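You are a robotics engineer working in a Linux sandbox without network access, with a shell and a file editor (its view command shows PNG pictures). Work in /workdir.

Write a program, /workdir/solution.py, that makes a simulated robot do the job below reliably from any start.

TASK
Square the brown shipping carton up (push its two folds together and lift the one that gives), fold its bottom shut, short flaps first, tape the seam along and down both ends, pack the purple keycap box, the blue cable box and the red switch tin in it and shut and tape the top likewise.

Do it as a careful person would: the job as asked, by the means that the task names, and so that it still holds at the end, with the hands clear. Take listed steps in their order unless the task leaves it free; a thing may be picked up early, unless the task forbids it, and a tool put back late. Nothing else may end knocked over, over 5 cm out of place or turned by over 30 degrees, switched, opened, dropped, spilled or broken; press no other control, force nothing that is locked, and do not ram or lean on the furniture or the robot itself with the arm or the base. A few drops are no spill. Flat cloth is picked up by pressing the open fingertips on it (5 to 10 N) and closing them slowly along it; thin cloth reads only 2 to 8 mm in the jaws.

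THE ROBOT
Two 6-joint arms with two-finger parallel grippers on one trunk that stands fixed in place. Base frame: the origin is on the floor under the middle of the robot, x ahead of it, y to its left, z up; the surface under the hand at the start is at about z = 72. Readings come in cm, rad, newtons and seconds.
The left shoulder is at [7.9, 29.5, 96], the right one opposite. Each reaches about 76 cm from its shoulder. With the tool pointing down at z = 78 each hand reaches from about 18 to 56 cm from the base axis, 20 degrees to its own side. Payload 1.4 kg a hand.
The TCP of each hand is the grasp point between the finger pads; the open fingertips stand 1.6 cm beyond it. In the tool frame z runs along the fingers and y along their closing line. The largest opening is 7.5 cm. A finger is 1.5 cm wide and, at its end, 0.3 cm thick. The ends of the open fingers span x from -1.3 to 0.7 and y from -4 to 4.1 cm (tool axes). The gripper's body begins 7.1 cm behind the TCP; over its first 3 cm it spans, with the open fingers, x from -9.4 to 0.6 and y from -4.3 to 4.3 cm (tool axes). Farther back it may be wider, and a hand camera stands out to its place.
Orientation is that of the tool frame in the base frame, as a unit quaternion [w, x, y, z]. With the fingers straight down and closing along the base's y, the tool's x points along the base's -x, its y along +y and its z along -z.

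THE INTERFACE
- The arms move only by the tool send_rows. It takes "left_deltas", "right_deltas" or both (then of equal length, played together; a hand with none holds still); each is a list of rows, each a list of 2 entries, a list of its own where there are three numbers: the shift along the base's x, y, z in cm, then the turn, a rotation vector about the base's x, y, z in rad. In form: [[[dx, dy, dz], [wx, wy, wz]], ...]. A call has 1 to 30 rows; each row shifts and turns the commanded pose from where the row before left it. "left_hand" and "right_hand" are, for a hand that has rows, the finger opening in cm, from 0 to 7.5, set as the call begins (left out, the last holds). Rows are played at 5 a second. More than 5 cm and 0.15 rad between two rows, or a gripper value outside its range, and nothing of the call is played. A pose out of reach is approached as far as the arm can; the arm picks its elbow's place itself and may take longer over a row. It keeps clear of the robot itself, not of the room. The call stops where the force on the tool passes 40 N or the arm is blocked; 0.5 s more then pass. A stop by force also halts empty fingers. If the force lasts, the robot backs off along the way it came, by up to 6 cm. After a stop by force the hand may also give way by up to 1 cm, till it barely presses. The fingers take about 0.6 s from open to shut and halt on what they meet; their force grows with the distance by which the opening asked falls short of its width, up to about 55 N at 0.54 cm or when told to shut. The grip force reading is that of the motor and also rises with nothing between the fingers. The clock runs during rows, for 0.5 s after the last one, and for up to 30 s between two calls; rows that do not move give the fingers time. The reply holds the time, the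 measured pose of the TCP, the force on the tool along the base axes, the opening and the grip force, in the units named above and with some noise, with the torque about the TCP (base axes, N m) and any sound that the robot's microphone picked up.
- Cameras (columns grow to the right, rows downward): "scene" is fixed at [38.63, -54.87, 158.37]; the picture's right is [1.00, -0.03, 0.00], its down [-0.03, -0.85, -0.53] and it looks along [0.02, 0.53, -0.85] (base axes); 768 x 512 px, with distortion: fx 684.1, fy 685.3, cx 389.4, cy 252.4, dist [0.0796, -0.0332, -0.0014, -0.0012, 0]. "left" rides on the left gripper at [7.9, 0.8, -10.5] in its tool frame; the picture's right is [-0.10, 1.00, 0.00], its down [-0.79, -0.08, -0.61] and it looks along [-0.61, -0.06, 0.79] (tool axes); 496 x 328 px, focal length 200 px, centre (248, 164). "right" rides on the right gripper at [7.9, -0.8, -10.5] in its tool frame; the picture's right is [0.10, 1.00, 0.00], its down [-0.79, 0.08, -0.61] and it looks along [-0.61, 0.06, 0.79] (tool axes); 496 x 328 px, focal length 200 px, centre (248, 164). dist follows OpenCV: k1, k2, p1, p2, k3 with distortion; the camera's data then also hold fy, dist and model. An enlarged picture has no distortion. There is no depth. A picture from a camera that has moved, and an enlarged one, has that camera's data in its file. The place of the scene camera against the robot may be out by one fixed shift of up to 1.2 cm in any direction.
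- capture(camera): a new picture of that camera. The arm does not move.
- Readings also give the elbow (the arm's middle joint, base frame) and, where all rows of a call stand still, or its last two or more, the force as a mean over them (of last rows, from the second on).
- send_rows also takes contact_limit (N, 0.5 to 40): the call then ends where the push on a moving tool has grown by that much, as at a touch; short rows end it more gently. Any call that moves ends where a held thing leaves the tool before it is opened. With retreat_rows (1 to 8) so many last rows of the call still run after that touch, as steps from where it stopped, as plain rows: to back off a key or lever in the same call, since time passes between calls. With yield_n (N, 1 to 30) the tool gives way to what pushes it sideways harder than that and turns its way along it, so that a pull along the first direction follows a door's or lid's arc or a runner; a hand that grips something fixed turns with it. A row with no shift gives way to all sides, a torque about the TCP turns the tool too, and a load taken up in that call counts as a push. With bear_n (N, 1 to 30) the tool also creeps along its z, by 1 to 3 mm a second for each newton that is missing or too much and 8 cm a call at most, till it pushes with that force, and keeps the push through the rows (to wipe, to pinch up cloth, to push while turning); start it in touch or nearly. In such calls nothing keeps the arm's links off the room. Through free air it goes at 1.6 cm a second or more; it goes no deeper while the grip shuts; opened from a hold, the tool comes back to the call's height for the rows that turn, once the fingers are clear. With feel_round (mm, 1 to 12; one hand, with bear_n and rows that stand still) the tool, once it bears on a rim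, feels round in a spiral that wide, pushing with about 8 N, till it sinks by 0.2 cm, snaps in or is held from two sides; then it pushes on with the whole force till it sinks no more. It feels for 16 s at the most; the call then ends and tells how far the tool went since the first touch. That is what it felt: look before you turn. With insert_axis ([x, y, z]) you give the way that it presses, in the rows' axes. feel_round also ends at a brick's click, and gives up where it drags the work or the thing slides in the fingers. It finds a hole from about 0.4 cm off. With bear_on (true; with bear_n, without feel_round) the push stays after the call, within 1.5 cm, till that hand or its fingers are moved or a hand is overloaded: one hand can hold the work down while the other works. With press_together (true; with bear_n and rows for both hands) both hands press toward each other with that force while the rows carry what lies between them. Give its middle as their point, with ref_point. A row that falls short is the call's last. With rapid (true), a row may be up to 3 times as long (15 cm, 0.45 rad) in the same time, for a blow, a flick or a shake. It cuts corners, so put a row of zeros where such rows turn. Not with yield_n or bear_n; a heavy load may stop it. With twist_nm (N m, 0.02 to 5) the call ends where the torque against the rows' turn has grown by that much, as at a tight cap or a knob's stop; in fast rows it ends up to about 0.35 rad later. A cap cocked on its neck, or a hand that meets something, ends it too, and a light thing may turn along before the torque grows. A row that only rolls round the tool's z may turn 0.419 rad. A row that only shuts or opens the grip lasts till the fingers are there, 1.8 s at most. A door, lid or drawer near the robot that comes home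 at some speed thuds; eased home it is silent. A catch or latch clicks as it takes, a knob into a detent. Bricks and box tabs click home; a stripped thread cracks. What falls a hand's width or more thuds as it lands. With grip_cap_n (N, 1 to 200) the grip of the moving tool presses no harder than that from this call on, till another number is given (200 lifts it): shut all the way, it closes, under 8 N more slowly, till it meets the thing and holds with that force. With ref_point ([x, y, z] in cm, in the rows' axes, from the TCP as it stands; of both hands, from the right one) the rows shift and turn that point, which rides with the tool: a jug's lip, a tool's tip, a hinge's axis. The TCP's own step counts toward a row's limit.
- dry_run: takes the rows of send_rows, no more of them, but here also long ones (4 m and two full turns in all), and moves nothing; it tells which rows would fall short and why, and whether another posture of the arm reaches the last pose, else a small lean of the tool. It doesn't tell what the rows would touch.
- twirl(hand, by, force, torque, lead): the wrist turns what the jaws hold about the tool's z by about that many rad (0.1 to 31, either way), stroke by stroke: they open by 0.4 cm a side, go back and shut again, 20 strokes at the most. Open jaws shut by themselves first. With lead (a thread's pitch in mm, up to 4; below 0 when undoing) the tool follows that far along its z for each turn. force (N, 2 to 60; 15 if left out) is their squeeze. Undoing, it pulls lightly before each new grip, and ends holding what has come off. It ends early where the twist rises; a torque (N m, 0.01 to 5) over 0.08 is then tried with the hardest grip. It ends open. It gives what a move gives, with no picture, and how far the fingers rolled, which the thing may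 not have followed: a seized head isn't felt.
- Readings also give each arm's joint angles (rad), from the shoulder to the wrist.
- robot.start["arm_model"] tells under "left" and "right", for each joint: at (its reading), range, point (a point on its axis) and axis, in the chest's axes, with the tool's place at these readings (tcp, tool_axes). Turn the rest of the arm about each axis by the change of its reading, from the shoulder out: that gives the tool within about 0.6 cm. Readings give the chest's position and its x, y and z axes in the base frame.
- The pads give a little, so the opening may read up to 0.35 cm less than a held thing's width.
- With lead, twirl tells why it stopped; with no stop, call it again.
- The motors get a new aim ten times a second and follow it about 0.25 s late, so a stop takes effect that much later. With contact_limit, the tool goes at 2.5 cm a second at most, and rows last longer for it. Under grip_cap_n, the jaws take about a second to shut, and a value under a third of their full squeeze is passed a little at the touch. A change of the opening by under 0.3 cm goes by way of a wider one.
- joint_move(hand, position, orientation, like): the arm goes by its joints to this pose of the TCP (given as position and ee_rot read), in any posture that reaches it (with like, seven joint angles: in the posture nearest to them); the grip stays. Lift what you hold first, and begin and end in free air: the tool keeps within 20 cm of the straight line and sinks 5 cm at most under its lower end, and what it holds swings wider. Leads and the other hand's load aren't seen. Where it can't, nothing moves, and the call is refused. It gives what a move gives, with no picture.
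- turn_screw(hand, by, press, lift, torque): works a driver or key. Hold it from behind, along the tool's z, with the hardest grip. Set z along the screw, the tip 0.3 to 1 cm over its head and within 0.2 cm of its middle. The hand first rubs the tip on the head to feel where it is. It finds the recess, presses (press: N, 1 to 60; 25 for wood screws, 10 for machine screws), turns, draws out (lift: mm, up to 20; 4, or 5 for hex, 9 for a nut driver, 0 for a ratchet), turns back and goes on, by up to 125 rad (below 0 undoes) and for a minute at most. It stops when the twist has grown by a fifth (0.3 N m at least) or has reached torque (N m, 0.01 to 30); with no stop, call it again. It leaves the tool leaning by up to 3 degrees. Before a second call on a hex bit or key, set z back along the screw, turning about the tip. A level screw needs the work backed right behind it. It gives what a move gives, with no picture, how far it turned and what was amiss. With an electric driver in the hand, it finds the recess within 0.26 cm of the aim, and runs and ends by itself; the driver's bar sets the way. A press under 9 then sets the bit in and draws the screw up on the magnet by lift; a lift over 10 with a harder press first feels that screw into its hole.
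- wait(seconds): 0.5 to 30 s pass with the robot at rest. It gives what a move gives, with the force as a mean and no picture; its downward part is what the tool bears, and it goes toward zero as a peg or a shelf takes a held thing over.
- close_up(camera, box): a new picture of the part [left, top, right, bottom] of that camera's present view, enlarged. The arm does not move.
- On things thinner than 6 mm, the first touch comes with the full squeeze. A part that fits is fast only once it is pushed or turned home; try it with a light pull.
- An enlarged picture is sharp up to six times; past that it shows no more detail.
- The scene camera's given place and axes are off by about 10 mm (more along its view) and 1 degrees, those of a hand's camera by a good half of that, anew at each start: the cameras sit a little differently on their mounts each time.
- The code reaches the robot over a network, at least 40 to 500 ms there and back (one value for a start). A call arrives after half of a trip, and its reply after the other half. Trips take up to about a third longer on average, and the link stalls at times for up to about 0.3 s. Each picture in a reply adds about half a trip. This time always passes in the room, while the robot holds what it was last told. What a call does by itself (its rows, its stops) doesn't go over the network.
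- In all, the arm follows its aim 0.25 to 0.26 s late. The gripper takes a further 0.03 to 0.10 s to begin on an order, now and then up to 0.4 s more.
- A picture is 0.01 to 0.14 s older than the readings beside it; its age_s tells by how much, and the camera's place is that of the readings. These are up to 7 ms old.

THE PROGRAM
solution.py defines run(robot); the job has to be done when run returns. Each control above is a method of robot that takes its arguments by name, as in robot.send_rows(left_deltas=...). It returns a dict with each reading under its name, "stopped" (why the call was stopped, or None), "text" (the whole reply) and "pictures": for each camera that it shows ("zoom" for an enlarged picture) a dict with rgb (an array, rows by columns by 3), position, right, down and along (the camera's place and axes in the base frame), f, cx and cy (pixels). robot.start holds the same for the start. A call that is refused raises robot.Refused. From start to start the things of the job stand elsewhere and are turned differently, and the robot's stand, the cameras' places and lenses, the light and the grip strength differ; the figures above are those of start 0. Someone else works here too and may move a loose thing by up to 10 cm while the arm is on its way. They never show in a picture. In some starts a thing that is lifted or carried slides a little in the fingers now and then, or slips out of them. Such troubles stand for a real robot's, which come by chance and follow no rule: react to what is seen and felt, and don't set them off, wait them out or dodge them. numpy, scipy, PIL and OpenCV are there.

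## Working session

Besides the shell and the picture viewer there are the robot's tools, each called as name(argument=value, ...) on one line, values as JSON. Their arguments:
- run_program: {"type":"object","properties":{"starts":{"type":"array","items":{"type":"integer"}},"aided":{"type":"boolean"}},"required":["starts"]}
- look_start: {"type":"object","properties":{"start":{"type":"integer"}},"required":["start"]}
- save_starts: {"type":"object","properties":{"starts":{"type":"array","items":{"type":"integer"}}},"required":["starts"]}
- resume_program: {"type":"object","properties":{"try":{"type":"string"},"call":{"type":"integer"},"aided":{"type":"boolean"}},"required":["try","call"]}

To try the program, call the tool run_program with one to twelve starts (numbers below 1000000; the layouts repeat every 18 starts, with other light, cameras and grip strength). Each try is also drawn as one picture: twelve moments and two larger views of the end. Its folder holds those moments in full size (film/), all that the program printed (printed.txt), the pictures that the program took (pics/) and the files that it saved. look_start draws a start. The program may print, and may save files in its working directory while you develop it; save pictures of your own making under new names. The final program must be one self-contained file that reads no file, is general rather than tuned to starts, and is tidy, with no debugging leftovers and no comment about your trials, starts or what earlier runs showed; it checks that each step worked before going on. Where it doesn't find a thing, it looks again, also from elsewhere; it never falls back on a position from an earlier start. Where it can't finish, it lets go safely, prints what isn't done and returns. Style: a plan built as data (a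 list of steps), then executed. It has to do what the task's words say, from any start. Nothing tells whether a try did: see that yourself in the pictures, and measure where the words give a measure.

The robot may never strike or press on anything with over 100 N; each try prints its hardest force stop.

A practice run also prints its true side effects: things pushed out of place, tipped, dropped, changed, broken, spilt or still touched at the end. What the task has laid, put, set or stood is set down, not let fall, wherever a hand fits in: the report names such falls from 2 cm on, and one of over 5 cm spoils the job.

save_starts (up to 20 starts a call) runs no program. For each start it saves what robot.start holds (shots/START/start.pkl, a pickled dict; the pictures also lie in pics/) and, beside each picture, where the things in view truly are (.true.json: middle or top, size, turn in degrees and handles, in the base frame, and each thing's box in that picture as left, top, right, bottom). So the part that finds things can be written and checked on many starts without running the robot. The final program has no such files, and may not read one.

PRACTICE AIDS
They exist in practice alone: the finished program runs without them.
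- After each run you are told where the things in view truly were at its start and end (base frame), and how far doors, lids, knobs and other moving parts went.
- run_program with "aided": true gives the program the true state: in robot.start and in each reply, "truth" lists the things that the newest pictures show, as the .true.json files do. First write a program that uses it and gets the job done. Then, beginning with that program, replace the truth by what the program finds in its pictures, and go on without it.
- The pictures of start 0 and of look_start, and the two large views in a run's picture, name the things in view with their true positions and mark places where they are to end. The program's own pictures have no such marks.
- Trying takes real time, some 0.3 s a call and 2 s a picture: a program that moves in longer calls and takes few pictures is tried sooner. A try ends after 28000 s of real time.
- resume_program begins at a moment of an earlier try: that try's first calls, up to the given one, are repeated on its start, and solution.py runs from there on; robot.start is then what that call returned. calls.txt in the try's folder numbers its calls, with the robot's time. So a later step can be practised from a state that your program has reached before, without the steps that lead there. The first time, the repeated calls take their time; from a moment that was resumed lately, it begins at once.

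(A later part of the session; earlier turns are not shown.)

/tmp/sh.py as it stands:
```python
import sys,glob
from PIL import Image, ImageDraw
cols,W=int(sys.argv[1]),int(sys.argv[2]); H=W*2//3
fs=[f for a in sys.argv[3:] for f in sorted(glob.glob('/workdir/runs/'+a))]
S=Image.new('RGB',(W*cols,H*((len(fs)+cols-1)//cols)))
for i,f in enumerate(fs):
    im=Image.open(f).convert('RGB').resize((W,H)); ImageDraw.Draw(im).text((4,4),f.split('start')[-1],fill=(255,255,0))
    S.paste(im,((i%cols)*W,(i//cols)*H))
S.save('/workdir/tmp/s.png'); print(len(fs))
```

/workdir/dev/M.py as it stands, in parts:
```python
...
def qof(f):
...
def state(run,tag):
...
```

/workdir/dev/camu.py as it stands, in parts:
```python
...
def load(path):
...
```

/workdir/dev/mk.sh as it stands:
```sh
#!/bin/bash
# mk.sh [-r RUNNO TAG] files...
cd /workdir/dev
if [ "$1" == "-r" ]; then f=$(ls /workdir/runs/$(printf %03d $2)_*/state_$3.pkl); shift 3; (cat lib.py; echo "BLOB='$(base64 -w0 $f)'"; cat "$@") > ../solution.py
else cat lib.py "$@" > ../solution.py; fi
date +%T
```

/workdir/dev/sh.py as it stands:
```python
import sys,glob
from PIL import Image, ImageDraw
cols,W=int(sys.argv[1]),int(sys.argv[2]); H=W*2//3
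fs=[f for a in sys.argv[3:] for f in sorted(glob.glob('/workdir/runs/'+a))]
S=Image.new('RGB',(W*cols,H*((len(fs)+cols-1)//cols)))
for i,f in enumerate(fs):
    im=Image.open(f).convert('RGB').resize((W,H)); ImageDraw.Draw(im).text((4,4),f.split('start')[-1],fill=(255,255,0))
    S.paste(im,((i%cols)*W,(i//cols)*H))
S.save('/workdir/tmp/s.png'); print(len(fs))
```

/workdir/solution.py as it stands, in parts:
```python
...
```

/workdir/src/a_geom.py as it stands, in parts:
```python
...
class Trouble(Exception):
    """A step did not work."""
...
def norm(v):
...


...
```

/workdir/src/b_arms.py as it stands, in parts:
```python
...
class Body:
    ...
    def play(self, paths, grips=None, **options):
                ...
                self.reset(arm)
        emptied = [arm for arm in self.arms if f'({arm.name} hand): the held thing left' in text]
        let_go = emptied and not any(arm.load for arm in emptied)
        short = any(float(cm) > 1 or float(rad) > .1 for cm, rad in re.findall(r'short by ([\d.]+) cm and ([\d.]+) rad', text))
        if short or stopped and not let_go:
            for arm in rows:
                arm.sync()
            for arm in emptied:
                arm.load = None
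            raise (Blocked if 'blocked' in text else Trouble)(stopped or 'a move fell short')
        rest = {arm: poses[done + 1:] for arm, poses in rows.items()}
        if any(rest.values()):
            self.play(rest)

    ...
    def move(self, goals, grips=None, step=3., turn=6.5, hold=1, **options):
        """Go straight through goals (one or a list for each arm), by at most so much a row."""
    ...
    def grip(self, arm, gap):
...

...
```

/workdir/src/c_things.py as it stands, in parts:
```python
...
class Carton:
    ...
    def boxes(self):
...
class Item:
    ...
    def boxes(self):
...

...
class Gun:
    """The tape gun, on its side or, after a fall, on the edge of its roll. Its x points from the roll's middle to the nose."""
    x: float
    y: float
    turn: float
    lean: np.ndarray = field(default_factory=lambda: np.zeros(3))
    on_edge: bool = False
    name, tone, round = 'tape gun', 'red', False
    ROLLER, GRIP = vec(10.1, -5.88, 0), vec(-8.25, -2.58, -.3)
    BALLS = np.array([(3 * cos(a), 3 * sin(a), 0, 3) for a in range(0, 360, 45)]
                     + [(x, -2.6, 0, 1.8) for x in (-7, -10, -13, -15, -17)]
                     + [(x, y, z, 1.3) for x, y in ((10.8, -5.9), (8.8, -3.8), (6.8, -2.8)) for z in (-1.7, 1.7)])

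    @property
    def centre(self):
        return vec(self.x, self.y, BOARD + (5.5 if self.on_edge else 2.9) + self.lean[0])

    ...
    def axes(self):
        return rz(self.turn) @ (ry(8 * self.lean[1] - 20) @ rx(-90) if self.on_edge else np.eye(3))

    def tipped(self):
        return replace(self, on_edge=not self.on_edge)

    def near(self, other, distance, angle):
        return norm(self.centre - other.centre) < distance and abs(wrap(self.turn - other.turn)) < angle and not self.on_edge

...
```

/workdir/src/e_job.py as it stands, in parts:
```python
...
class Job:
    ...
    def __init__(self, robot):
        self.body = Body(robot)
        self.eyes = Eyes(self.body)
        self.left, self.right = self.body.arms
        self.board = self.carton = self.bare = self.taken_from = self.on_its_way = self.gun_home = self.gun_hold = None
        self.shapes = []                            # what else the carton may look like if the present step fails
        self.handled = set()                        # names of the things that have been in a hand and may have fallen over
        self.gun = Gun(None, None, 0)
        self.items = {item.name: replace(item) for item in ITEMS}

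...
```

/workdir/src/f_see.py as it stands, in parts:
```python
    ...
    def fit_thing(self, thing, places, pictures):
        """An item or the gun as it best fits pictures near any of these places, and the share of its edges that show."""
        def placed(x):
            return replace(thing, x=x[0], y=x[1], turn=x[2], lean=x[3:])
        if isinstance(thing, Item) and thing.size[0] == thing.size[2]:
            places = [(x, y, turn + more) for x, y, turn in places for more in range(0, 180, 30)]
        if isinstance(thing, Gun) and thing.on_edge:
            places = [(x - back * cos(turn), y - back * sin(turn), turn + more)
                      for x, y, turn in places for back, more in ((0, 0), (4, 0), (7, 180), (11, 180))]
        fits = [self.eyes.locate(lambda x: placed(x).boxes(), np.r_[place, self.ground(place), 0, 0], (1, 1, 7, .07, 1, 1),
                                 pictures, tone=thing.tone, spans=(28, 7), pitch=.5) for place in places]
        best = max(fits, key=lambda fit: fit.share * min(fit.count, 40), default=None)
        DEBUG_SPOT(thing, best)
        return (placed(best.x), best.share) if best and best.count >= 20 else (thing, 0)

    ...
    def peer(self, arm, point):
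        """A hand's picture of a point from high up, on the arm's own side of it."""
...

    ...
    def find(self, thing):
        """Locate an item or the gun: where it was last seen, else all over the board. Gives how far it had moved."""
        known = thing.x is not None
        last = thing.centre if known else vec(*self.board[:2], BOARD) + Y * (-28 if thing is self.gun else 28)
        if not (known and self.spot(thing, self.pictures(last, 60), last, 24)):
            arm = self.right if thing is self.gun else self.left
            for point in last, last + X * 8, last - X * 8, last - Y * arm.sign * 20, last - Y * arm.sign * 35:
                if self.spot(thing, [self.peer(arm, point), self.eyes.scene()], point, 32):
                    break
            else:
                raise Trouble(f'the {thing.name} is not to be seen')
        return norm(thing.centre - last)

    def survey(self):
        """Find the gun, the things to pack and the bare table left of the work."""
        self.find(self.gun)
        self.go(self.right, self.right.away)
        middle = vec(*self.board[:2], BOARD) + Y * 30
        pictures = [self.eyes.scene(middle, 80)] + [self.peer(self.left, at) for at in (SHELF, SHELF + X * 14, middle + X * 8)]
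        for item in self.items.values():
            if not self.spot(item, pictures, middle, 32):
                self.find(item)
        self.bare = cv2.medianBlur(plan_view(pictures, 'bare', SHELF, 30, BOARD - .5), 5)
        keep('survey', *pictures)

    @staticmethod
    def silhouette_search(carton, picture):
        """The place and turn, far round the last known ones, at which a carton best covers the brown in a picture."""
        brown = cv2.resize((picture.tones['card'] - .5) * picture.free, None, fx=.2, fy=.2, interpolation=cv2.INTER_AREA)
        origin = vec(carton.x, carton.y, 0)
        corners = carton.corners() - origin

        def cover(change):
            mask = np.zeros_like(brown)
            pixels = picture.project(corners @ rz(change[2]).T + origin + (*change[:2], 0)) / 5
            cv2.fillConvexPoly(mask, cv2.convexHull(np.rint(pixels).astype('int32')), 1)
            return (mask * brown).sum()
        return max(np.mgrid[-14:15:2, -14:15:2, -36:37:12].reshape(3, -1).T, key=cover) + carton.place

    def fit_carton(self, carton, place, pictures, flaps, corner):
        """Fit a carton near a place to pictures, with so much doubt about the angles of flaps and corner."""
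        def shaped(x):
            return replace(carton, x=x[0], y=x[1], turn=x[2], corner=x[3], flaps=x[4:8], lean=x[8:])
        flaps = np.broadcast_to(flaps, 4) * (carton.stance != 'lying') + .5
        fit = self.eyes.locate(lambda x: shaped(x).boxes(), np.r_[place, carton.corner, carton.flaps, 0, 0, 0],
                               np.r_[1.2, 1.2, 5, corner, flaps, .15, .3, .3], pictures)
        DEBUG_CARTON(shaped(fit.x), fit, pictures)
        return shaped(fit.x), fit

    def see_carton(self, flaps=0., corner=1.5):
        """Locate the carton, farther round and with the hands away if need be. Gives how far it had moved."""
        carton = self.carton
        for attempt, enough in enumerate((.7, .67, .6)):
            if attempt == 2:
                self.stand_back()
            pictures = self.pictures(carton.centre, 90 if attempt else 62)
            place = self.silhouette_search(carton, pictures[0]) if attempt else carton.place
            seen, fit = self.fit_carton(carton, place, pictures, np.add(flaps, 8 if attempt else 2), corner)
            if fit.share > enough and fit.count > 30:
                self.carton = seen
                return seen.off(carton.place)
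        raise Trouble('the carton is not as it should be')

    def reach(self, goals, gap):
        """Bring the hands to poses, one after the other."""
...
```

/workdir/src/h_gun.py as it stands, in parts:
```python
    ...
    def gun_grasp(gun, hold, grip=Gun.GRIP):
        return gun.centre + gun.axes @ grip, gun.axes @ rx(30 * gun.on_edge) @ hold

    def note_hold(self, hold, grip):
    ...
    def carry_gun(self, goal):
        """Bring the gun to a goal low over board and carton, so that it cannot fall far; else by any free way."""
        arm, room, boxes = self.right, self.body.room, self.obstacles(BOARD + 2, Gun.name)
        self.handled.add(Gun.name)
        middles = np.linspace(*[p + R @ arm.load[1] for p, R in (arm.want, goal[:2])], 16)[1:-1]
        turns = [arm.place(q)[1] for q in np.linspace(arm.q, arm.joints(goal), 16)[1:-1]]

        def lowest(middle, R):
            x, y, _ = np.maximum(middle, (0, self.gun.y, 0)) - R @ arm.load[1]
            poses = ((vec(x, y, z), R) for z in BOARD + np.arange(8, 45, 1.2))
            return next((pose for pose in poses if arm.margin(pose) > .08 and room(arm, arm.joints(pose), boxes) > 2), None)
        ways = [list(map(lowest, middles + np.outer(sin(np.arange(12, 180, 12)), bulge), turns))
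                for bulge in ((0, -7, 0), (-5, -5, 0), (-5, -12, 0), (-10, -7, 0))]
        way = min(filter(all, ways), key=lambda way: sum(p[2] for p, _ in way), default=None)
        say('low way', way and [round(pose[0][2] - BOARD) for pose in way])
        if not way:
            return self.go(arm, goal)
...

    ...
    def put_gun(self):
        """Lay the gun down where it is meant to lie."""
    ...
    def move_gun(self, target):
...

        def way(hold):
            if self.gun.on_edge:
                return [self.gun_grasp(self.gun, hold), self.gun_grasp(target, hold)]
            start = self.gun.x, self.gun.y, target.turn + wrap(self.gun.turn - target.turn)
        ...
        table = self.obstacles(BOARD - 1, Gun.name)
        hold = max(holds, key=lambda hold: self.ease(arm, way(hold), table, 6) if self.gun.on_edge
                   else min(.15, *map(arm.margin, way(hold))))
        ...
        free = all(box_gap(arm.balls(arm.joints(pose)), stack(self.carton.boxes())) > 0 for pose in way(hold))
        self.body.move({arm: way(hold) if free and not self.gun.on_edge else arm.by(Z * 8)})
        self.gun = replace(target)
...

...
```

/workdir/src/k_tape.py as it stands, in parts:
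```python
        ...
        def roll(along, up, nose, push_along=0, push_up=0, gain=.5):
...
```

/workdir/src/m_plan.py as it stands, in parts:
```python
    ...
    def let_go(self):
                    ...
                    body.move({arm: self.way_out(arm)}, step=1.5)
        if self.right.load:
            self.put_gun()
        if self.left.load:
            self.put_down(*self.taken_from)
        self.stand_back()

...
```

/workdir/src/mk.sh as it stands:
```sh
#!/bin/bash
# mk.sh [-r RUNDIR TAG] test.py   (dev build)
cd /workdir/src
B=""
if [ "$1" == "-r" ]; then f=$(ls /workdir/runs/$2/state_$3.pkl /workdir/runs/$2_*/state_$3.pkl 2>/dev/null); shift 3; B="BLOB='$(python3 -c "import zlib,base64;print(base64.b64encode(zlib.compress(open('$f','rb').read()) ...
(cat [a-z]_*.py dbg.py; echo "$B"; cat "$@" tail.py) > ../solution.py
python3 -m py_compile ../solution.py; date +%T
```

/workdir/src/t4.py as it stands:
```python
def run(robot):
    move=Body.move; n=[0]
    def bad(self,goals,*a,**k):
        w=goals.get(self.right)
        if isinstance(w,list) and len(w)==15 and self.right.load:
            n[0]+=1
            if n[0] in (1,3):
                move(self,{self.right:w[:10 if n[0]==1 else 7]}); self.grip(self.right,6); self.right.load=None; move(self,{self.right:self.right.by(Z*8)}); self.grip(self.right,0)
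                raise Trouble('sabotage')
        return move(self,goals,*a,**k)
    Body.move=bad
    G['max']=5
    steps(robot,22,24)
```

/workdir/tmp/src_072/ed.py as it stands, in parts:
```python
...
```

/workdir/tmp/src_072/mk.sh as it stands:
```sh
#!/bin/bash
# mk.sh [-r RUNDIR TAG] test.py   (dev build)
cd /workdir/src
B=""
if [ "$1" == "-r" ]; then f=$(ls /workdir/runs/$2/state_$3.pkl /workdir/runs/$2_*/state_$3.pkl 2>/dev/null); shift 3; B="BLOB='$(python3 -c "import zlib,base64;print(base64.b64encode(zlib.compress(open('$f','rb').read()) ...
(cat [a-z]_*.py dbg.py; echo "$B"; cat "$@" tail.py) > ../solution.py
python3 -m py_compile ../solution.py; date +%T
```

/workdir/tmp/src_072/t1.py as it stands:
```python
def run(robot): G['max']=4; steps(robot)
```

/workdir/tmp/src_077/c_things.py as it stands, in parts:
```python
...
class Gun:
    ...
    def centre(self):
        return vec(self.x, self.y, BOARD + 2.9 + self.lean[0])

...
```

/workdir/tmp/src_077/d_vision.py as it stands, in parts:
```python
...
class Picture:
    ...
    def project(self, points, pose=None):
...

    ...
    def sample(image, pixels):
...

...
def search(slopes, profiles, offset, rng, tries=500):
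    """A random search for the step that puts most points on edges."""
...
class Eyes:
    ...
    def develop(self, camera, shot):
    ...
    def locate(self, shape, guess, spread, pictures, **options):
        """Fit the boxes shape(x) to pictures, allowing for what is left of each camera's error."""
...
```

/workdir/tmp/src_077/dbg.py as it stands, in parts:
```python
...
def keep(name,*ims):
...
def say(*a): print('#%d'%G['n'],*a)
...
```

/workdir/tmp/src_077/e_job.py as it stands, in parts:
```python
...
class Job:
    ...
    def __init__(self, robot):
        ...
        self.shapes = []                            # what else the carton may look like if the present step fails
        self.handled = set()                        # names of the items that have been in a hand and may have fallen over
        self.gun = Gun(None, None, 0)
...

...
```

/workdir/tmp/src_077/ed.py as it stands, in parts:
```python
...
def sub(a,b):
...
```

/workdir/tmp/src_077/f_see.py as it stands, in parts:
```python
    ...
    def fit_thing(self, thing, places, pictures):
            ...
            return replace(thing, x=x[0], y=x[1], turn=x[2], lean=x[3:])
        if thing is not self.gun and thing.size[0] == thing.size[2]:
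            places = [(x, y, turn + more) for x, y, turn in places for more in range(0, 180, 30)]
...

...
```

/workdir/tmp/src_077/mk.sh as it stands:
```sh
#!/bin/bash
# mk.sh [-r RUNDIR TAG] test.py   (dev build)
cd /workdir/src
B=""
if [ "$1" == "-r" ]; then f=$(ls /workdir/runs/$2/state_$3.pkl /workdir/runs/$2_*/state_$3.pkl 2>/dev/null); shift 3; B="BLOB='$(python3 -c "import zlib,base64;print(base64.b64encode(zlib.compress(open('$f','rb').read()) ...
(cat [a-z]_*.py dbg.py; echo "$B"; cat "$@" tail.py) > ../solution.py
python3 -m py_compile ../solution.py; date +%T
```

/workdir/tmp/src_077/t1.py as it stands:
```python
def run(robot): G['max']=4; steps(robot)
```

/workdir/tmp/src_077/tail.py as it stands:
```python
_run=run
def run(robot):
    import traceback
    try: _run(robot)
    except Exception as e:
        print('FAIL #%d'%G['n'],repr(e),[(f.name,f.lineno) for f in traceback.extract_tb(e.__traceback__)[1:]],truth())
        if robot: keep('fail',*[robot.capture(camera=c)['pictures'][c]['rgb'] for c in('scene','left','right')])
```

run_program(starts=[0], aided=true)

```text
start 0: the program ran to its end; ended at 15 s after 6 calls; force stops 0; side effects: none; picture: runs/085_start0/film.png
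truly, at the start (base frame, cm): brown shipping carton middle [34.6, -6.6, 73.1], turned -4.0 degrees; purple keycap box middle [26.4, 23.6, 74.4], turned -135.0 degrees; brown shipping carton inside top [34.2, -10.8, 80.7], turned -4.0 degrees; blue cable box middle [37.0, 18.3, 74.7], turned -94.0 degrees; red switch tin middle [52.0, 24.0, 75.0], turned 99.0 degrees; brown shipping carton left wall middle [31.6, -6.4, 73.7], turned to 2.0 degrees (shut 90.0, open 0.0); brown shipping carton left bottom flap middle [30.9, -14.6, 73.7], turned to 0.0 degrees (shut 90.0, open 0.0); brown shipping carton left top flap middle [32.2, 1.8, 73.7], turned to 0.0 degrees (shut 90.0, open 0.0); brown shipping carton front bottom flap middle [33.9, -15.2, 73.1], turned to 0.0 degrees (shut 90.0, open 0.0); packing board middle [36.2, -11.7, 72.4], turned -90.0 degrees; brown shipping carton front top flap middle [35.2, 2.0, 73.1], turned to 0.0 degrees (shut 90.0, open 0.0); brown shipping carton back wall middle [49.5, -7.8, 74.0], turned to 178.0 degrees (shut 90.0, open 0.0); brown shipping carton back bottom flap middle [48.8, -16.4, 74.0], turned to 0.0 degrees (shut 90.0, open 0.0); brown shipping carton back top flap middle [50.2, 0.8, 74.0], turned to 0.0 degrees (shut 90.0, open 0.0); red tape gun middle [34.7, -40.5, 75.8], turned 5.0 degrees; folded purple t-shirt middle [29.5, 59.9, 75.1], turned -89.0 degrees
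truly, at the end (base frame, cm): brown shipping carton middle [34.6, -6.6, 73.1], turned -4.0 degrees; purple keycap box middle [26.4, 23.6, 74.4], turned -135.0 degrees; brown shipping carton inside top [34.2, -10.8, 80.7], turned -4.0 degrees; blue cable box middle [37.1, 18.3, 74.7], turned -94.0 degrees; red switch tin middle [52.0, 24.0, 75.0], turned 99.0 degrees; brown shipping carton left top flap middle [32.2, 1.8, 73.7], turned to 0.0 degrees (shut 90.0, open 0.0); brown shipping carton front top flap middle [35.2, 2.0, 73.1], turned to 0.0 degrees (shut 90.0, open 0.0); brown shipping carton left wall middle [31.6, -6.4, 73.7], turned to 2.0 degrees (shut 90.0, open 0.0); brown shipping carton left bottom flap middle [30.9, -14.6, 73.7], turned to 0.0 degrees (shut 90.0, open 0.0); brown shipping carton back top flap middle [50.2, 0.8, 74.0], turned to 0.0 degrees (shut 90.0, open 0.0); brown shipping carton front bottom flap middle [33.9, -15.2, 73.1], turned to 0.0 degrees (shut 90.0, open 0.0); packing board middle [36.2, -11.7, 72.4], turned -90.0 degrees; brown shipping carton back wall middle [49.5, -7.8, 74.0], turned to 178.0 degrees (shut 90.0, open 0.0); brown shipping carton back bottom flap middle [48.8, -16.4, 74.0], turned to 0.0 degrees (shut 90.0, open 0.0); folded purple t-shirt middle [29.5, 59.9, 75.1], turned -89.0 degrees; red tape gun middle [34.7, -40.5, 75.8], turned 5.0 degrees
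truly, parts that move: brown shipping carton left wall turns from 90 (shut) to 0 (open) degrees: 2 at the start, 2 to 2 on the way, 2 at the end; brown shipping carton left bottom flap turns from 90 (shut) to 0 (open) degrees: 0 at the start, 0 to 0 on the way, 0 at the end; brown shipping carton left top flap turns from 90 (shut) to 0 (open) degrees: 0 at the start, 0 to 0 on the way, 0 at the end; brown shipping carton front bottom flap turns from 90 (shut) to 0 (open) degrees: 0 at the start, 0 to 0 on the way, 0 at the end; brown shipping carton front top flap turns from 90 (shut) to 0 (open) degrees: 0 at the start, 0 to 0 on the way, 0 at the end; brown shipping carton back wall turns from 90 (shut) to 0 (open) degrees: 178 at the start, 178 to 178 on the way, 178 at the end; brown shipping carton back bottom flap turns from 90 (shut) to 0 (open) degrees: 0 at the start, 0 to 0 on the way, 0 at the end; brown shipping carton back top flap turns from 90 (shut) to 0 (open) degrees: 0 at the start, 0 to 0 on the way, 0 at the end
press [33.11, 21.31, 76.66] [-3.7, 1.5, 18.7] [25.86, -8.09, 99.06]  False
far [33.12, 21.3, 76.65] [-3.8, 1.6, 18.8] [33.05, -9.12, 101.27]  True
wait [33.12, 21.29, 76.65] [-3.1, 1.9, 18.5] [32.81, -9.3, 101.35]  False
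jm [33.13, 21.28, 76.65] [-4.2, 1.9, 19.5] [32.85, -9.24, 101.38]  False
wait [33.14, 21.27, 76.65] [-3.7, 1.1, 19.4] [32.87, -9.24, 101.37]  False
up 10 [32.49, 21.53, 83.35] [-0.6, 0.0, -2.1] [32.88, -9.24, 101.37]  False
```

```bash
cd /workdir/src; sed -i 's/move(self,{self.right:self.right.by(Z\*8)}); self.grip(self.right,0)/move(self,{self.right:self.right.by(Z*2-self.right.want[1][:,2]*8)}); self.grip(self.right,0)/' t4.py; ./mk.sh -r 077_start227 21 t4.py
```

```text
13:53:35
```

resume_program(try="runs/077_start227", call=604, aided=true)

```text
start 227: the program ran to its end; ended at 1387 s after 153 calls; force stops 0; side effects: none; picture: runs/086_start227/film.png
truly, at the start (base frame, cm): brown shipping carton middle [46.7, -13.6, 73.1], turned -46.0 degrees; purple keycap box middle [43.1, 14.8, 74.4], turned -11.0 degrees; brown shipping carton inside top [43.7, -16.5, 80.7], turned -46.0 degrees; blue cable box middle [54.8, 18.5, 74.6], turned -67.0 degrees; red switch tin middle [33.4, 6.0, 75.0], turned 11.0 degrees; brown shipping carton left bottom flap middle [38.7, -17.1, 73.7], turned to 0.0 degrees (shut 90.0, open 0.0); brown shipping carton front bottom flap middle [40.5, -19.5, 73.1], turned to 0.0 degrees (shut 90.0, open 0.0); brown shipping carton left wall middle [44.7, -11.4, 73.7], turned to 2.0 degrees (shut 90.0, open 0.0); packing board middle [48.0, -19.9, 72.4], turned -92.0 degrees; brown shipping carton left top flap middle [50.6, -5.7, 73.7], turned to 0.0 degrees (shut 90.0, open 0.0); brown shipping carton back bottom flap middle [50.9, -30.4, 74.0], turned to 0.0 degrees (shut 90.0, open 0.0); brown shipping carton front top flap middle [53.0, -7.6, 73.1], turned to 0.0 degrees (shut 90.0,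 open 0.0); brown shipping carton back wall middle [57.1, -24.4, 74.0], turned to 178.0 degrees (shut 90.0, open 0.0); brown shipping carton right bottom flap middle [53.2, -32.3, 73.3], turned to -0.0 degrees (shut 90.0, open 0.0); brown shipping carton right wall middle [59.2, -26.6, 73.3], turned to 2.0 degrees (shut 90.0, open 0.0); brown shipping carton back top flap middle [63.3, -18.4, 74.0], turned to 0.0 degrees (shut 90.0, open 0.0)
truly, at the end (base frame, cm): brown shipping carton middle [51.0, -11.0, 77.9], turned -45.0 degrees; purple keycap box middle [49.4, -21.2, 75.1], turned 45.0 degrees; brown shipping carton back top flap middle [42.2, -19.7, 85.0], turned to 52.5 degrees (shut 90.0, open 0.0); brown shipping carton front top flap middle [48.9, -13.1, 85.2], turned to 50.4 degrees (shut 90.0, open 0.0); brown shipping carton left top flap middle [40.7, -11.5, 82.5], turned to 87.1 degrees (shut 90.0, open 0.0); brown shipping carton right top flap middle [50.3, -21.3, 82.5], turned to 87.2 degrees (shut 90.0, open 0.0); brown shipping carton back wall middle [40.0, -21.8, 77.9], turned to 90.1 degrees (shut 90.0, open 0.0); brown shipping carton left wall middle [38.0, -8.8, 77.9], turned to 89.9 degrees (shut 90.0, open 0.0); brown shipping carton right wall middle [53.0, -24.0, 77.9], turned to 89.9 degrees (shut 90.0, open 0.0); brown shipping carton left bottom flap middle [40.7, -11.5, 73.5], turned to 89.7 degrees (shut 90.0, open 0.0); brown shipping carton front bottom flap middle [48.3, -13.7, 73.1], turned to 89.9 degrees (shut 90.0, open 0.0); brown shipping carton right bottom flap middle [50.3, -21.3, 73.5], turned to 89.7 degrees (shut 90.0, open 0.0); packing board middle [48.0, -20.0, 72.4], turned -92.0 degrees; red tape gun middle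 [45.3, -47.7, 81.6], turned 111.0 degrees; folded purple t-shirt middle [39.5, 54.9, 75.1], turned -89.0 degrees; folded purple t-shirt middle [39.2, 55.2, 73.0], turned -91.0 degrees
truly, parts that move: brown shipping carton left bottom flap turns from 90 (shut) to 0 (open) degrees: 0 at the start, 0 to 89.7 on the way, 89.7 at the end; brown shipping carton front bottom flap turns from 90 (shut) to 0 (open) degrees: 0 at the start, 0 to 89.9 on the way, 89.9 at the end; brown shipping carton left wall turns from 90 (shut) to 0 (open) degrees: 2 at the start, 2 to 89.9 on the way, 89.9 at the end; brown shipping carton left top flap turns from 90 (shut) to 0 (open) degrees: 0 at the start, 0 to 90 on the way, 87.1 at the end; brown shipping carton back bottom flap turns from 90 (shut) to 0 (open) degrees: 0 at the start, 0 to 89.8 on the way, 89.8 at the end; brown shipping carton front top flap turns from 90 (shut) to 0 (open) degrees: 0 at the start, 0 to 85.9 on the way, 50.4 at the end; brown shipping carton back wall turns from 90 (shut) to 0 (open) degrees: 178 at the start, 90.1 to 178 on the way, 90.1 at the end; brown shipping carton right bottom flap turns from 90 (shut) to 0 (open) degrees: -0 at the start, -0 to 89.7 on the way, 89.7 at the end
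clock None T [ 45.5 -16.4  77.9] 45 t90 w90 b 89 89? 89 89 t 87 52 87 50
#645 sabotage [('seal', 1913), ('tape', 1854), ('carry_gun', 1396)]
#673 the tape gun is not to be seen [('seal', 1909), ('turn_gun', 1461), ('have_gun_at', 1452)]
#699 the tape gun is not to be seen [('seal', 1909), ('turn_gun', 1461), ('have_gun_at', 1452)]
#725 the tape gun is not to be seen [('seal', 1909), ('turn_gun', 1461), ('have_gun_at', 1452)]
#751 the tape gun is not to be seen [('seal', 1909), ('turn_gun', 1461), ('have_gun_at', 1452)]
FAIL #754 RuntimeError('too many troubles') [('run', 2246), ('steps', 2229), ('attempt', 2136), ('DEBUG_TROUBLE', 2219)] T [ 45.5 -16.4  77.9] 45 t90 w90 b 89 89? 89 89 t 87 52 87 50
```

```bash
cd /workdir; grep -vE "^#[0-9]+ (see|-?[0-9.]+ (-?[0-9.]+ -?[0-9]+ )?\[)" runs/086_start227/log.txt | grep -v "^Could" | cut -c1-130 | head -50
```

```text
#605 STEP 22 tape the top
#641 low way [8, 8, 9, 10, 12, 12, 13, 14, 15, 16, 18, 26, 27, 28]
#645 TROUBLE #645 sabotage [('seal', 1913), ('tape', 1854), ('carry_gun', 1396)] T [ 45.5 -16.4  77.9] 45 t90 w90 b 89? 89? 89 89 
#658 spot tape [ 54.4 -51.8 321.    0.    0.    0. ] 0.33 44 [45.3, -47.7, 81.6] 111.0
#658 spot tape [ 47.4 -46.9 498.5   0.    3.    0. ] 0.55 68 [45.3, -47.7, 81.6] 111.0
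#658 tipped? tape gun 0.33 0.55
#661 spot tape [ 51.  -50.7 314.2   0.    0.    0. ] 0.30 29 [45.3, -47.7, 81.6] 111.0
#661 spot tape [ 43.5 -43.8 495.    0.    1.4   0. ] 0.44 51 [45.3, -47.7, 81.6] 111.0
#661 tipped? tape gun 0.30 0.44
#664 spot tape [ 51.6 -50.5 202.2  -0.    0.    0. ] 0.19 18 [45.3, -47.7, 81.6] 111.0
#664 spot tape [ 59.  -45.6 386.3  -0.   -1.    0. ] 0.21 22 [45.3, -47.7, 81.6] 111.0
#664 tipped? tape gun 0.00 0.21
#667 spot tape [ 44.4 -46.5 138.9   0.    0.    0. ] 0.48 31 [45.3, -47.7, 81.6] 111.0
#667 spot tape [ 45.9 -47.5 149.1   0.    0.2   0. ] 0.56 33 [45.3, -47.7, 81.6] 111.0
#667 tipped? tape gun 0.48 0.56
#670 spot tape [ 51.  -54.4 279.2  -0.    0.    0. ] 0.14 21 [45.3, -47.7, 81.6] 111.0
#670 spot tape [ 49.3 -45.8 461.1   0.   -1.4   0. ] 0.25 39 [45.3, -47.7, 81.6] 111.0
#670 tipped? tape gun 0.14 0.25
#673 spot tape [ 43.4 -51.3  46.6   0.    0.    0. ] 0.00 0 [45.3, -47.7, 81.6] 111.0
#673 spot tape [ 34.8 -58.3 227.1  -0.3   0.4   0. ] 0.31 13 [45.3, -47.7, 81.6] 111.0
#673 tipped? tape gun 0.00 0.00
#673 TROUBLE #673 the tape gun is not to be seen [('seal', 1909), ('turn_gun', 1461), ('have_gun_at', 1452)] T [ 45.5 -16.4  77.9]
#684 spot tape [ 54.4 -51.9 321.4   0.    0.    0. ] 0.33 44 [45.3, -47.7, 81.6] 111.0
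#684 spot tape [ 44.9 -45.8 500.6  -0.    3.2   0. ] 0.56 75 [45.3, -47.7, 81.6] 111.0
#684 tipped? tape gun 0.33 0.56
#687 spot tape [ 50.9 -50.7 313.7   0.    0.    0. ] 0.30 30 [45.3, -47.7, 81.6] 111.0
#687 spot tape [ 43.5 -43.8 495.    0.    1.3   0. ] 0.44 51 [45.3, -47.7, 81.6] 111.0
#687 tipped? tape gun 0.30 0.44
#690 spot tape [ 51.5 -50.5 318.   -0.    0.    0. ] 0.33 30 [45.3, -47.7, 81.6] 111.0
#690 spot tape [ 43.9 -43.8 488.    0.    1.3   0. ] 0.46 57 [45.3, -47.7, 81.6] 111.0
#690 tipped? tape gun 0.33 0.46
#693 spot tape [ 44.5 -46.6 138.5   0.    0.    0. ] 0.55 37 [45.3, -47.7, 81.6] 111.0
#693 spot tape [ 45.8 -47.7 148.3   0.    0.7   0. ] 0.54 38 [45.3, -47.7, 81.6] 111.0
#693 tipped? tape gun 0.55 0.54
#696 spot tape [ 50.9 -54.4 278.8  -0.    0.    0. ] 0.14 21 [45.3, -47.7, 81.6] 111.0
#696 spot tape [ 49.3 -45.9 460.8   0.   -1.5   0. ] 0.25 38 [45.3, -47.7, 81.6] 111.0
#696 tipped? tape gun 0.14 0.25
#699 spot tape [ 43.4 -51.3  46.6   0.    0.    0. ] 0.00 0 [45.3, -47.7, 81.6] 111.0
#699 spot tape [ 34.7 -58.2 227.1  -0.3   0.4   0. ] 0.33 14 [45.3, -47.7, 81.6] 111.0
#699 tipped? tape gun 0.00 0.00
#699 TROUBLE #699 the tape gun is not to be seen [('seal', 1909), ('turn_gun', 1461), ('have_gun_at', 1452)] T [ 45.5 -16.4  77.9]
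#710 spot tape [ 54.4 -51.9 321.2   0.    0.    0. ] 0.32 43 [45.3, -47.7, 81.6] 111.0
#710 spot tape [ 47.3 -47.  498.3   0.    3.    0. ] 0.55 67 [45.3, -47.7, 81.6] 111.0
#710 tipped? tape gun 0.32 0.55
#713 spot tape [ 50.9 -50.8 313.5   0.    0.    0. ] 0.30 30 [45.3, -47.7, 81.6] 111.0
#713 spot tape [ 43.4 -43.8 494.9   0.    1.5   0. ] 0.45 52 [45.3, -47.7, 81.6] 111.0
#713 tipped? tape gun 0.30 0.45
#716 spot tape [ 51.6 -50.5 318.    0.    0.    0. ] 0.33 29 [45.3, -47.7, 81.6] 111.0
#716 spot tape [ 43.9 -43.9 488.1   0.    1.3   0. ] 0.47 58 [45.3, -47.7, 81.6] 111.0
#716 tipped? tape gun 0.33 0.47
```

```bash
cd /workdir; python3 dev/sh.py 4 390 '086_start227/v011*' '086_start227/v013*' '086_start227/v021*' '086_start227/v024*'
```

```text
4
```

View /workdir/tmp/s.png

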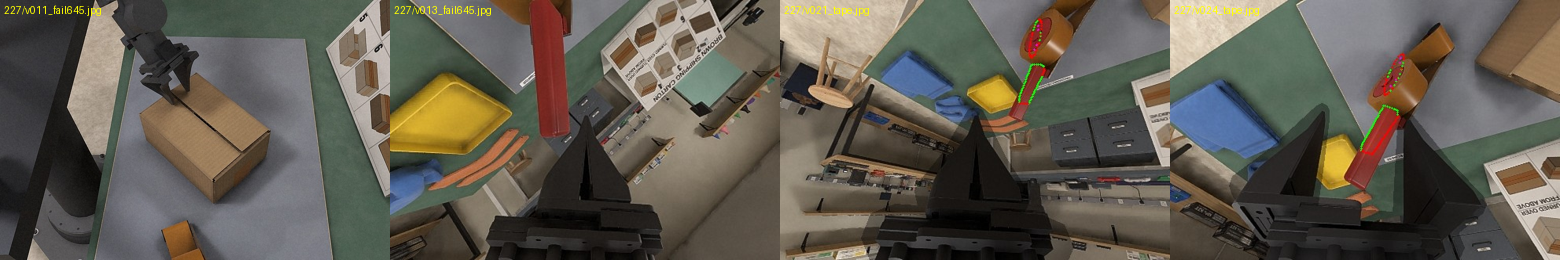

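```bash
cd /workdir/src; cat > /tmp/e.py <<'E'
from ed import *
sub('''    """The tape gun, on its side or, after a fall, on the edge of its roll. Its x points from the roll's middle to the nose."""''',
'''    """The tape gun; its x points from the roll's middle to the nose. It lies on its side unless it has fallen."""''')
sub('''    on_edge: bool = False
    name, tone, round = 'tape gun', 'red', False
''','''    fallen: bool = False
    name, tone = 'tape gun', 'red'
''')
sub('BOARD + (5.5 if self.on_edge else 2.9) + self.lean[0]','BOARD + 2.9 + self.lean[0]')
sub('''(ry(8 * self.lean[1] - 20) @ rx(-90) if self.on_edge else np.eye(3))

    def tipped(self):
        return replace(self, on_edge=not self.on_edge)
''','''ry(self.lean[1] * self.fallen) @ rx(self.lean[2] * self.fallen)
''')
sub('< angle and not self.on_edge','< angle and not self.fallen')
sub('''        if isinstance(thing, Item) and thing.size[0]''','''        if thing is not self.gun and thing.size[0]''')
sub('''        if isinstance(thing, Gun) and thing.on_edge:
            places = [(x - back * cos(turn), y - back * sin(turn), turn + more)
                      for x, y, turn in places for back, more in ((0, 0), (4, 0), (7, 180), (11, 180))]
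''','')
sub('''        self.handled.add(Gun.name)
''','')
sub('# names of the things that have been in a hand','# names of the items that have been in a hand')
sub('''        return gun.centre + gun.axes @ grip, gun.axes @ rx(30 * gun.on_edge) @ hold
''','''        """The hand's pose on the handle. A gun on its edge is taken a little from above, and turns in the jaws."""
        return gun.centre + gun.axes @ grip, gun.axes @ rx(-30 * gun.axes[2, 1] ** 3) @ hold
''')
sub('''            if self.gun.on_edge:
''','''            if self.gun.fallen:
''')
sub('table, 6) if self.gun.on_edge','table, 6) if self.gun.fallen')
sub('free and not self.gun.on_edge','free and not self.gun.fallen')
sub('''        known = thing.x is not None
''','''        if thing is self.gun and thing.fallen:
            return self.find_fallen_gun()
        known = thing.x is not None
''')
sub('''    def survey(self):''','''    @staticmethod
    def gun_guesses(pictures, middle):
        """Poses round a point, in any stance, at which the gun's hub and handle are red in all pictures that show them."""
        rng = np.random.default_rng(0)
        points = np.array([(3 * cos(a), 3 * sin(a), 2.4) for a in range(0, 360, 40)] + [(x, -2.6, 0) for x in range(-18, -5, 2)])
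        reds = [cv2.GaussianBlur(picture.tones['red'], (0, 0), 2) for picture in pictures]

        def score(poses):
            axes = Rotation.from_euler('ZYX', poses[:, [2, 4, 5]], degrees=True).as_matrix()
            at = points @ axes.transpose(0, 2, 1) + (poses[:, [0, 1, 3]] + Gun(0, 0, 0).centre)[:, None]
            red, free = np.array([[picture.sample(image, picture.project(at)) for image in (tone, picture.free)]
                                  for picture, tone in zip(pictures, reds)]).swapaxes(0, 1)
            return (((red * free).sum(0) / (free.sum(0) + .7)) ** 2).mean(1)
        poses = rng.uniform((-24, -28, 0, -1, -60, -110), (24, 28, 360, 9, 60, 110), (30000, 6)) + (*middle[:2], 0, 0, 0, 0)
        poses = poses[np.argsort(-score(poses))[:300]]
        for pace in np.geomspace(1, .15, 14):
            tries = poses + rng.normal(size=(40, *poses.shape)) * vec(2, 2, 20, 2, 15, 25) * np.linspace(0, pace, 40)[:, None, None]
            poses = tries[score(tries.reshape(-1, 6)).reshape(40, -1).argmax(0), np.arange(len(poses))]
        return poses[np.argsort(-score(poses))[:24:3]]

    def find_fallen_gun(self):
        """Locate the gun in whatever stance a fall has left it. Gives how far it had moved."""
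        gun, last = self.gun, self.gun.centre
        pictures, guesses = self.pictures(last, 60), [np.r_[gun.x, gun.y, gun.turn, gun.lean]]
        for middle in None, vec(48, last[1] + 2, BOARD), vec(42, last[1] + 22, BOARD):
            if middle is not None:
                pictures = [self.peer(self.right, middle + shift) for shift in (-Y * 14, -X * 10, Y * 14)]
                guesses = self.gun_guesses(pictures, middle)
            fit = max((self.eyes.locate(lambda x: Gun(*x[:3], x[3:], True).boxes(), guess, (1, 1, 7, 1, 7, 7), pictures,
                                        tone='red', spans=(20, 7), pitch=.5) for guess in guesses),
                      key=lambda fit: fit.share * min(fit.count, 80))
            say('fallen', fit.x, '%.2f' % fit.share, fit.count); keep('fallen')
            if fit.share > .72 and fit.count > 40:
                self.gun = gun = Gun(*fit.x[:3], fit.x[3:], True)
                gun.fallen = gun.axes[2, 2] < .97
                return norm(gun.centre - last)
        raise Trouble('the tape gun is not to be seen')

    def survey(self):''')
sub('''        arm.load = None
        body.move({arm: (p, R)})
        body.grip(arm, 6)''','''        arm.load = self.gun_hold = None
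        body.move({arm: (p, R)})
        body.grip(arm, 6)''')
sub('''        if self.right.load:
            self.put_gun()
''','''        if self.right.load:
            self.put_gun()
        elif self.gun_hold:
            self.gun.fallen, self.gun_hold = True, None
''')
E
PYTHONPATH=.:$PYTHONPATH python3 /tmp/e.py; ./mk.sh t1.py; cd ..; cat > /tmp/p.py <<'E'
import sys,time,re; sys.path.insert(0,'dev')
from M import *
import cv2
np.set_printoptions(precision=1,suppress=True,linewidth=160)
for d,s,lo,hi in (('081_start227','077_start227',659,668),('086_start227','077_start227',659,670),('077_start220','077_start220',683,694)):
    job=state(s,21); r=job.right; job.left.read=job.left.rest
    fs=sorted(glob.glob('runs/%s/pics/*right.json'%d)); 
    fs=[f for f in fs if lo<=int(re.search(r'/(\d+)_',f.split('pics')[1]).group(1))<=hi]
    print(d,[f[-16:] for f in fs], sorted(glob.glob('runs/%s/pics/*right.json'%d))[-1])
E
python3 /tmp/p.py
```

```text
14:05:55
081_start227 ['s/663_right.json'] runs/081_start227/pics/827_right.json
086_start227 ['s/663_right.json', 's/670_right.json'] runs/086_start227/pics/816_right.json
077_start220 ['s/687_right.json'] runs/077_start220/pics/817_right.json
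```

```bash
cd /workdir; grep -c "find_fallen_gun" src/f_see.py; for d in 081_start227 086_start227 077_start220; do echo $d; ls runs/$d/pics/*right.json | tail -9 | xargs -n1 basename | tr '\n' ' '; echo; done
```

```text
2
081_start227
793_right.json 798_right.json 808_right.json 811_right.json 814_right.json 817_right.json 820_right.json 824_right.json 827_right.json 
086_start227
786_right.json 795_right.json 797_right.json 800_right.json 803_right.json 806_right.json 809_right.json 813_right.json 816_right.json 
077_start220
784_right.json 788_right.json 798_right.json 801_right.json 804_right.json 807_right.json 810_right.json 814_right.json 817_right.json 
```

```bash
cd /workdir; cat > /tmp/p.py <<'E'
import sys,time,re; sys.path.insert(0,'dev')
from M import *
import cv2
np.set_printoptions(precision=1,suppress=True,linewidth=160)
ims=[]
for d,s,ns in (('081_start227','077_start227',(811,817,820)),('086_start227','077_start227',(800,806,809)),('077_start220','077_start220',(801,807,810))):
    job=state(s,21); r=job.right; job.left.read=job.left.rest; pics=[]
    for n in ns:
        f='runs/%s/pics/%d_right.json'%(d,n); j=json.load(open(f)); a,q=qof(f); r.read=q; r.gap=7.5; r.load=None
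        j['rgb']=cv2.imread(f[:-4]+'png')[...,::-1]; pics.append(job.eyes.develop('right',j))
    t=time.time(); gs=job.gun_guesses(pics,vec(48,job.gun.y+2,BOARD)); print(d,'%.1fs'%(time.time()-t))
    fits=[]
    for g_ in gs:
        fit=job.eyes.locate(lambda x: Gun(*x[:3], x[3:], True).boxes(), g_, (1, 1, 7, 1, 7, 7), pics, tone='red', spans=(20, 7), pitch=.5)
        print(g_,fit.x,'%.2f'%fit.share,fit.count); fits.append(fit)
    fit=max(fits,key=lambda f:f.share*min(f.count,80)); gun=Gun(*fit.x[:3],fit.x[3:],True); print('mid',gun.centre-gun.axes@(3.25,.78,0))
    row=[]
    for p in pics:
        im=p.rgb[...,::-1].copy()
        for c,R,h in gun.boxes():
            for u in p.project(c+(np.mgrid[-1:2:2,-1:2:2,-1:2:2].reshape(3,-1).T*h)@R.T): cv2.circle(im,tuple(int(v) for v in u),1,(0,255,0),-1)
        row.append(im)
    ims.append(np.hstack(row))
cv2.imwrite('tmp/s.png',np.vstack(ims))
E
python3 /tmp/p.py
```

```text
081_start227 0.8s
[ 66.7 -62.2 322.8  -1.   39.6 115.6] [ 66.9 -63.6 317.1  -1.8  40.9 109.3] 0.51 47
[ 61.6 -61.2 131.2  -1.  -23.3  49.3] [ 61.7 -60.9 126.6   0.2 -18.4  49.8] 0.54 69
[ 60.4 -60.  130.3   0.3 -23.   47.1] [ 60.1 -59.  127.1   2.3 -21.3  48.9] 0.75 106
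[ 64.6 -65.6 300.1  -4.   28.1 -83.1] [ 65.9 -65.8 305.1  -3.3  26.2 -83.7] 0.55 76
[ 64.8 -60.6 321.8   1.3  40.6 110.6] [ 64.5 -60.8 323.1   0.6  44.6 110.3] 0.53 67
[ 59.8 -59.2 129.7   0.7 -19.   48.8] [ 59.7 -58.5 127.2   3.  -22.3  49.1] 0.71 106
[ 59.3 -59.9 134.    1.5 -26.6  44.8] [ 58.7 -58.5 129.    2.7 -21.3  38.4] 0.48 58
[  65.6  -60.6  129.7    0.8  -44.4 -138.4] [  65.2  -60.2  121.2    0.9  -50.  -140. ] 0.55 67
mid [ 62.2 -60.9  76.4]
086_start227 0.8s
[ 44.7 -50.6 143.1  10.8 -47.   49.8] [ 45.3 -50.  141.3  12.7 -51.1  66.3] 0.38 56
[ 46.3 -52.3 142.7   7.7 -45.7  50.1] [ 46.2 -52.9 167.    8.4 -40.3  48.8] 0.38 70
[ 48.7 -55.2 301.9   4.1  45.5 -87.6] [ 49.8 -56.4 299.8   4.1  42.9 -82.8] 0.22 30
[ 52.  -52.7 331.    6.2  57.  115.4] [ 49.3 -50.7 331.9   5.2  75.1 119.9] 0.45 75
[ 49.1 -56.9 299.2   8.1  31.  -89.7] [ 49.5 -56.6 301.   12.8  -0.6 -84.9] 0.33 75
[ 49.  -54.2 300.5   2.9  48.8 -71.1] [ 49.7 -54.6 299.    1.6  51.8 -69.6] 0.27 35
[ 47.7 -55.2 157.6   8.5 -54.   49.2] [ 46.4 -53.7 166.8   7.9 -44.5  53.2] 0.44 69
[ 48.2 -55.5 156.4   8.1 -56.   46.5] [ 45.9 -53.9 152.6   8.4 -48.9  59.4] 0.43 67
mid [ 48.2 -49.7  83.9]
077_start220 0.8s
[ 65.3 -62.  332.1  -3.9  47.2 124.3] [ 65.4 -62.  337.3  -5.9  51.4 134.1] 0.52 64
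[ 58.  -60.2 136.   -0.8 -27.1  54.4] [ 58.1 -59.7 132.8  -0.3 -12.9  56.3] 0.57 99
[  62.6  -59.5  136.6    0.1  -60.9 -125.3] [  62.1  -59.4  136.3    1.5  -64.3 -131.2] 0.66 115
[ 57.2 -59.5 138.5   0.4 -31.8  51.9] [ 57.2 -58.4 133.7   0.8 -22.2  51.7] 0.63 121
[ 59.8 -62.  137.3  -3.3 -27.5  55.1] [ 59.1 -60.7 132.7  -1.6 -10.4  55. ] 0.56 93
[ 60.5 -62.8 139.2  -4.3 -29.   55.3] [ 59.4 -61.5 138.3  -2.3 -13.5  55.7] 0.54 86
[  60.4  -57.4  134.     2.7  -61.  -117.2] [  60.3  -58.1  136.4    3.6  -65.4 -126.8] 0.66 123
[ 59.  -60.4 132.7  -2.7 -27.1  45.3] [ 58.9 -58.9 129.4  -2.  -23.8  45.8] 0.68 139
mid [ 61.1 -60.7  72. ]
```

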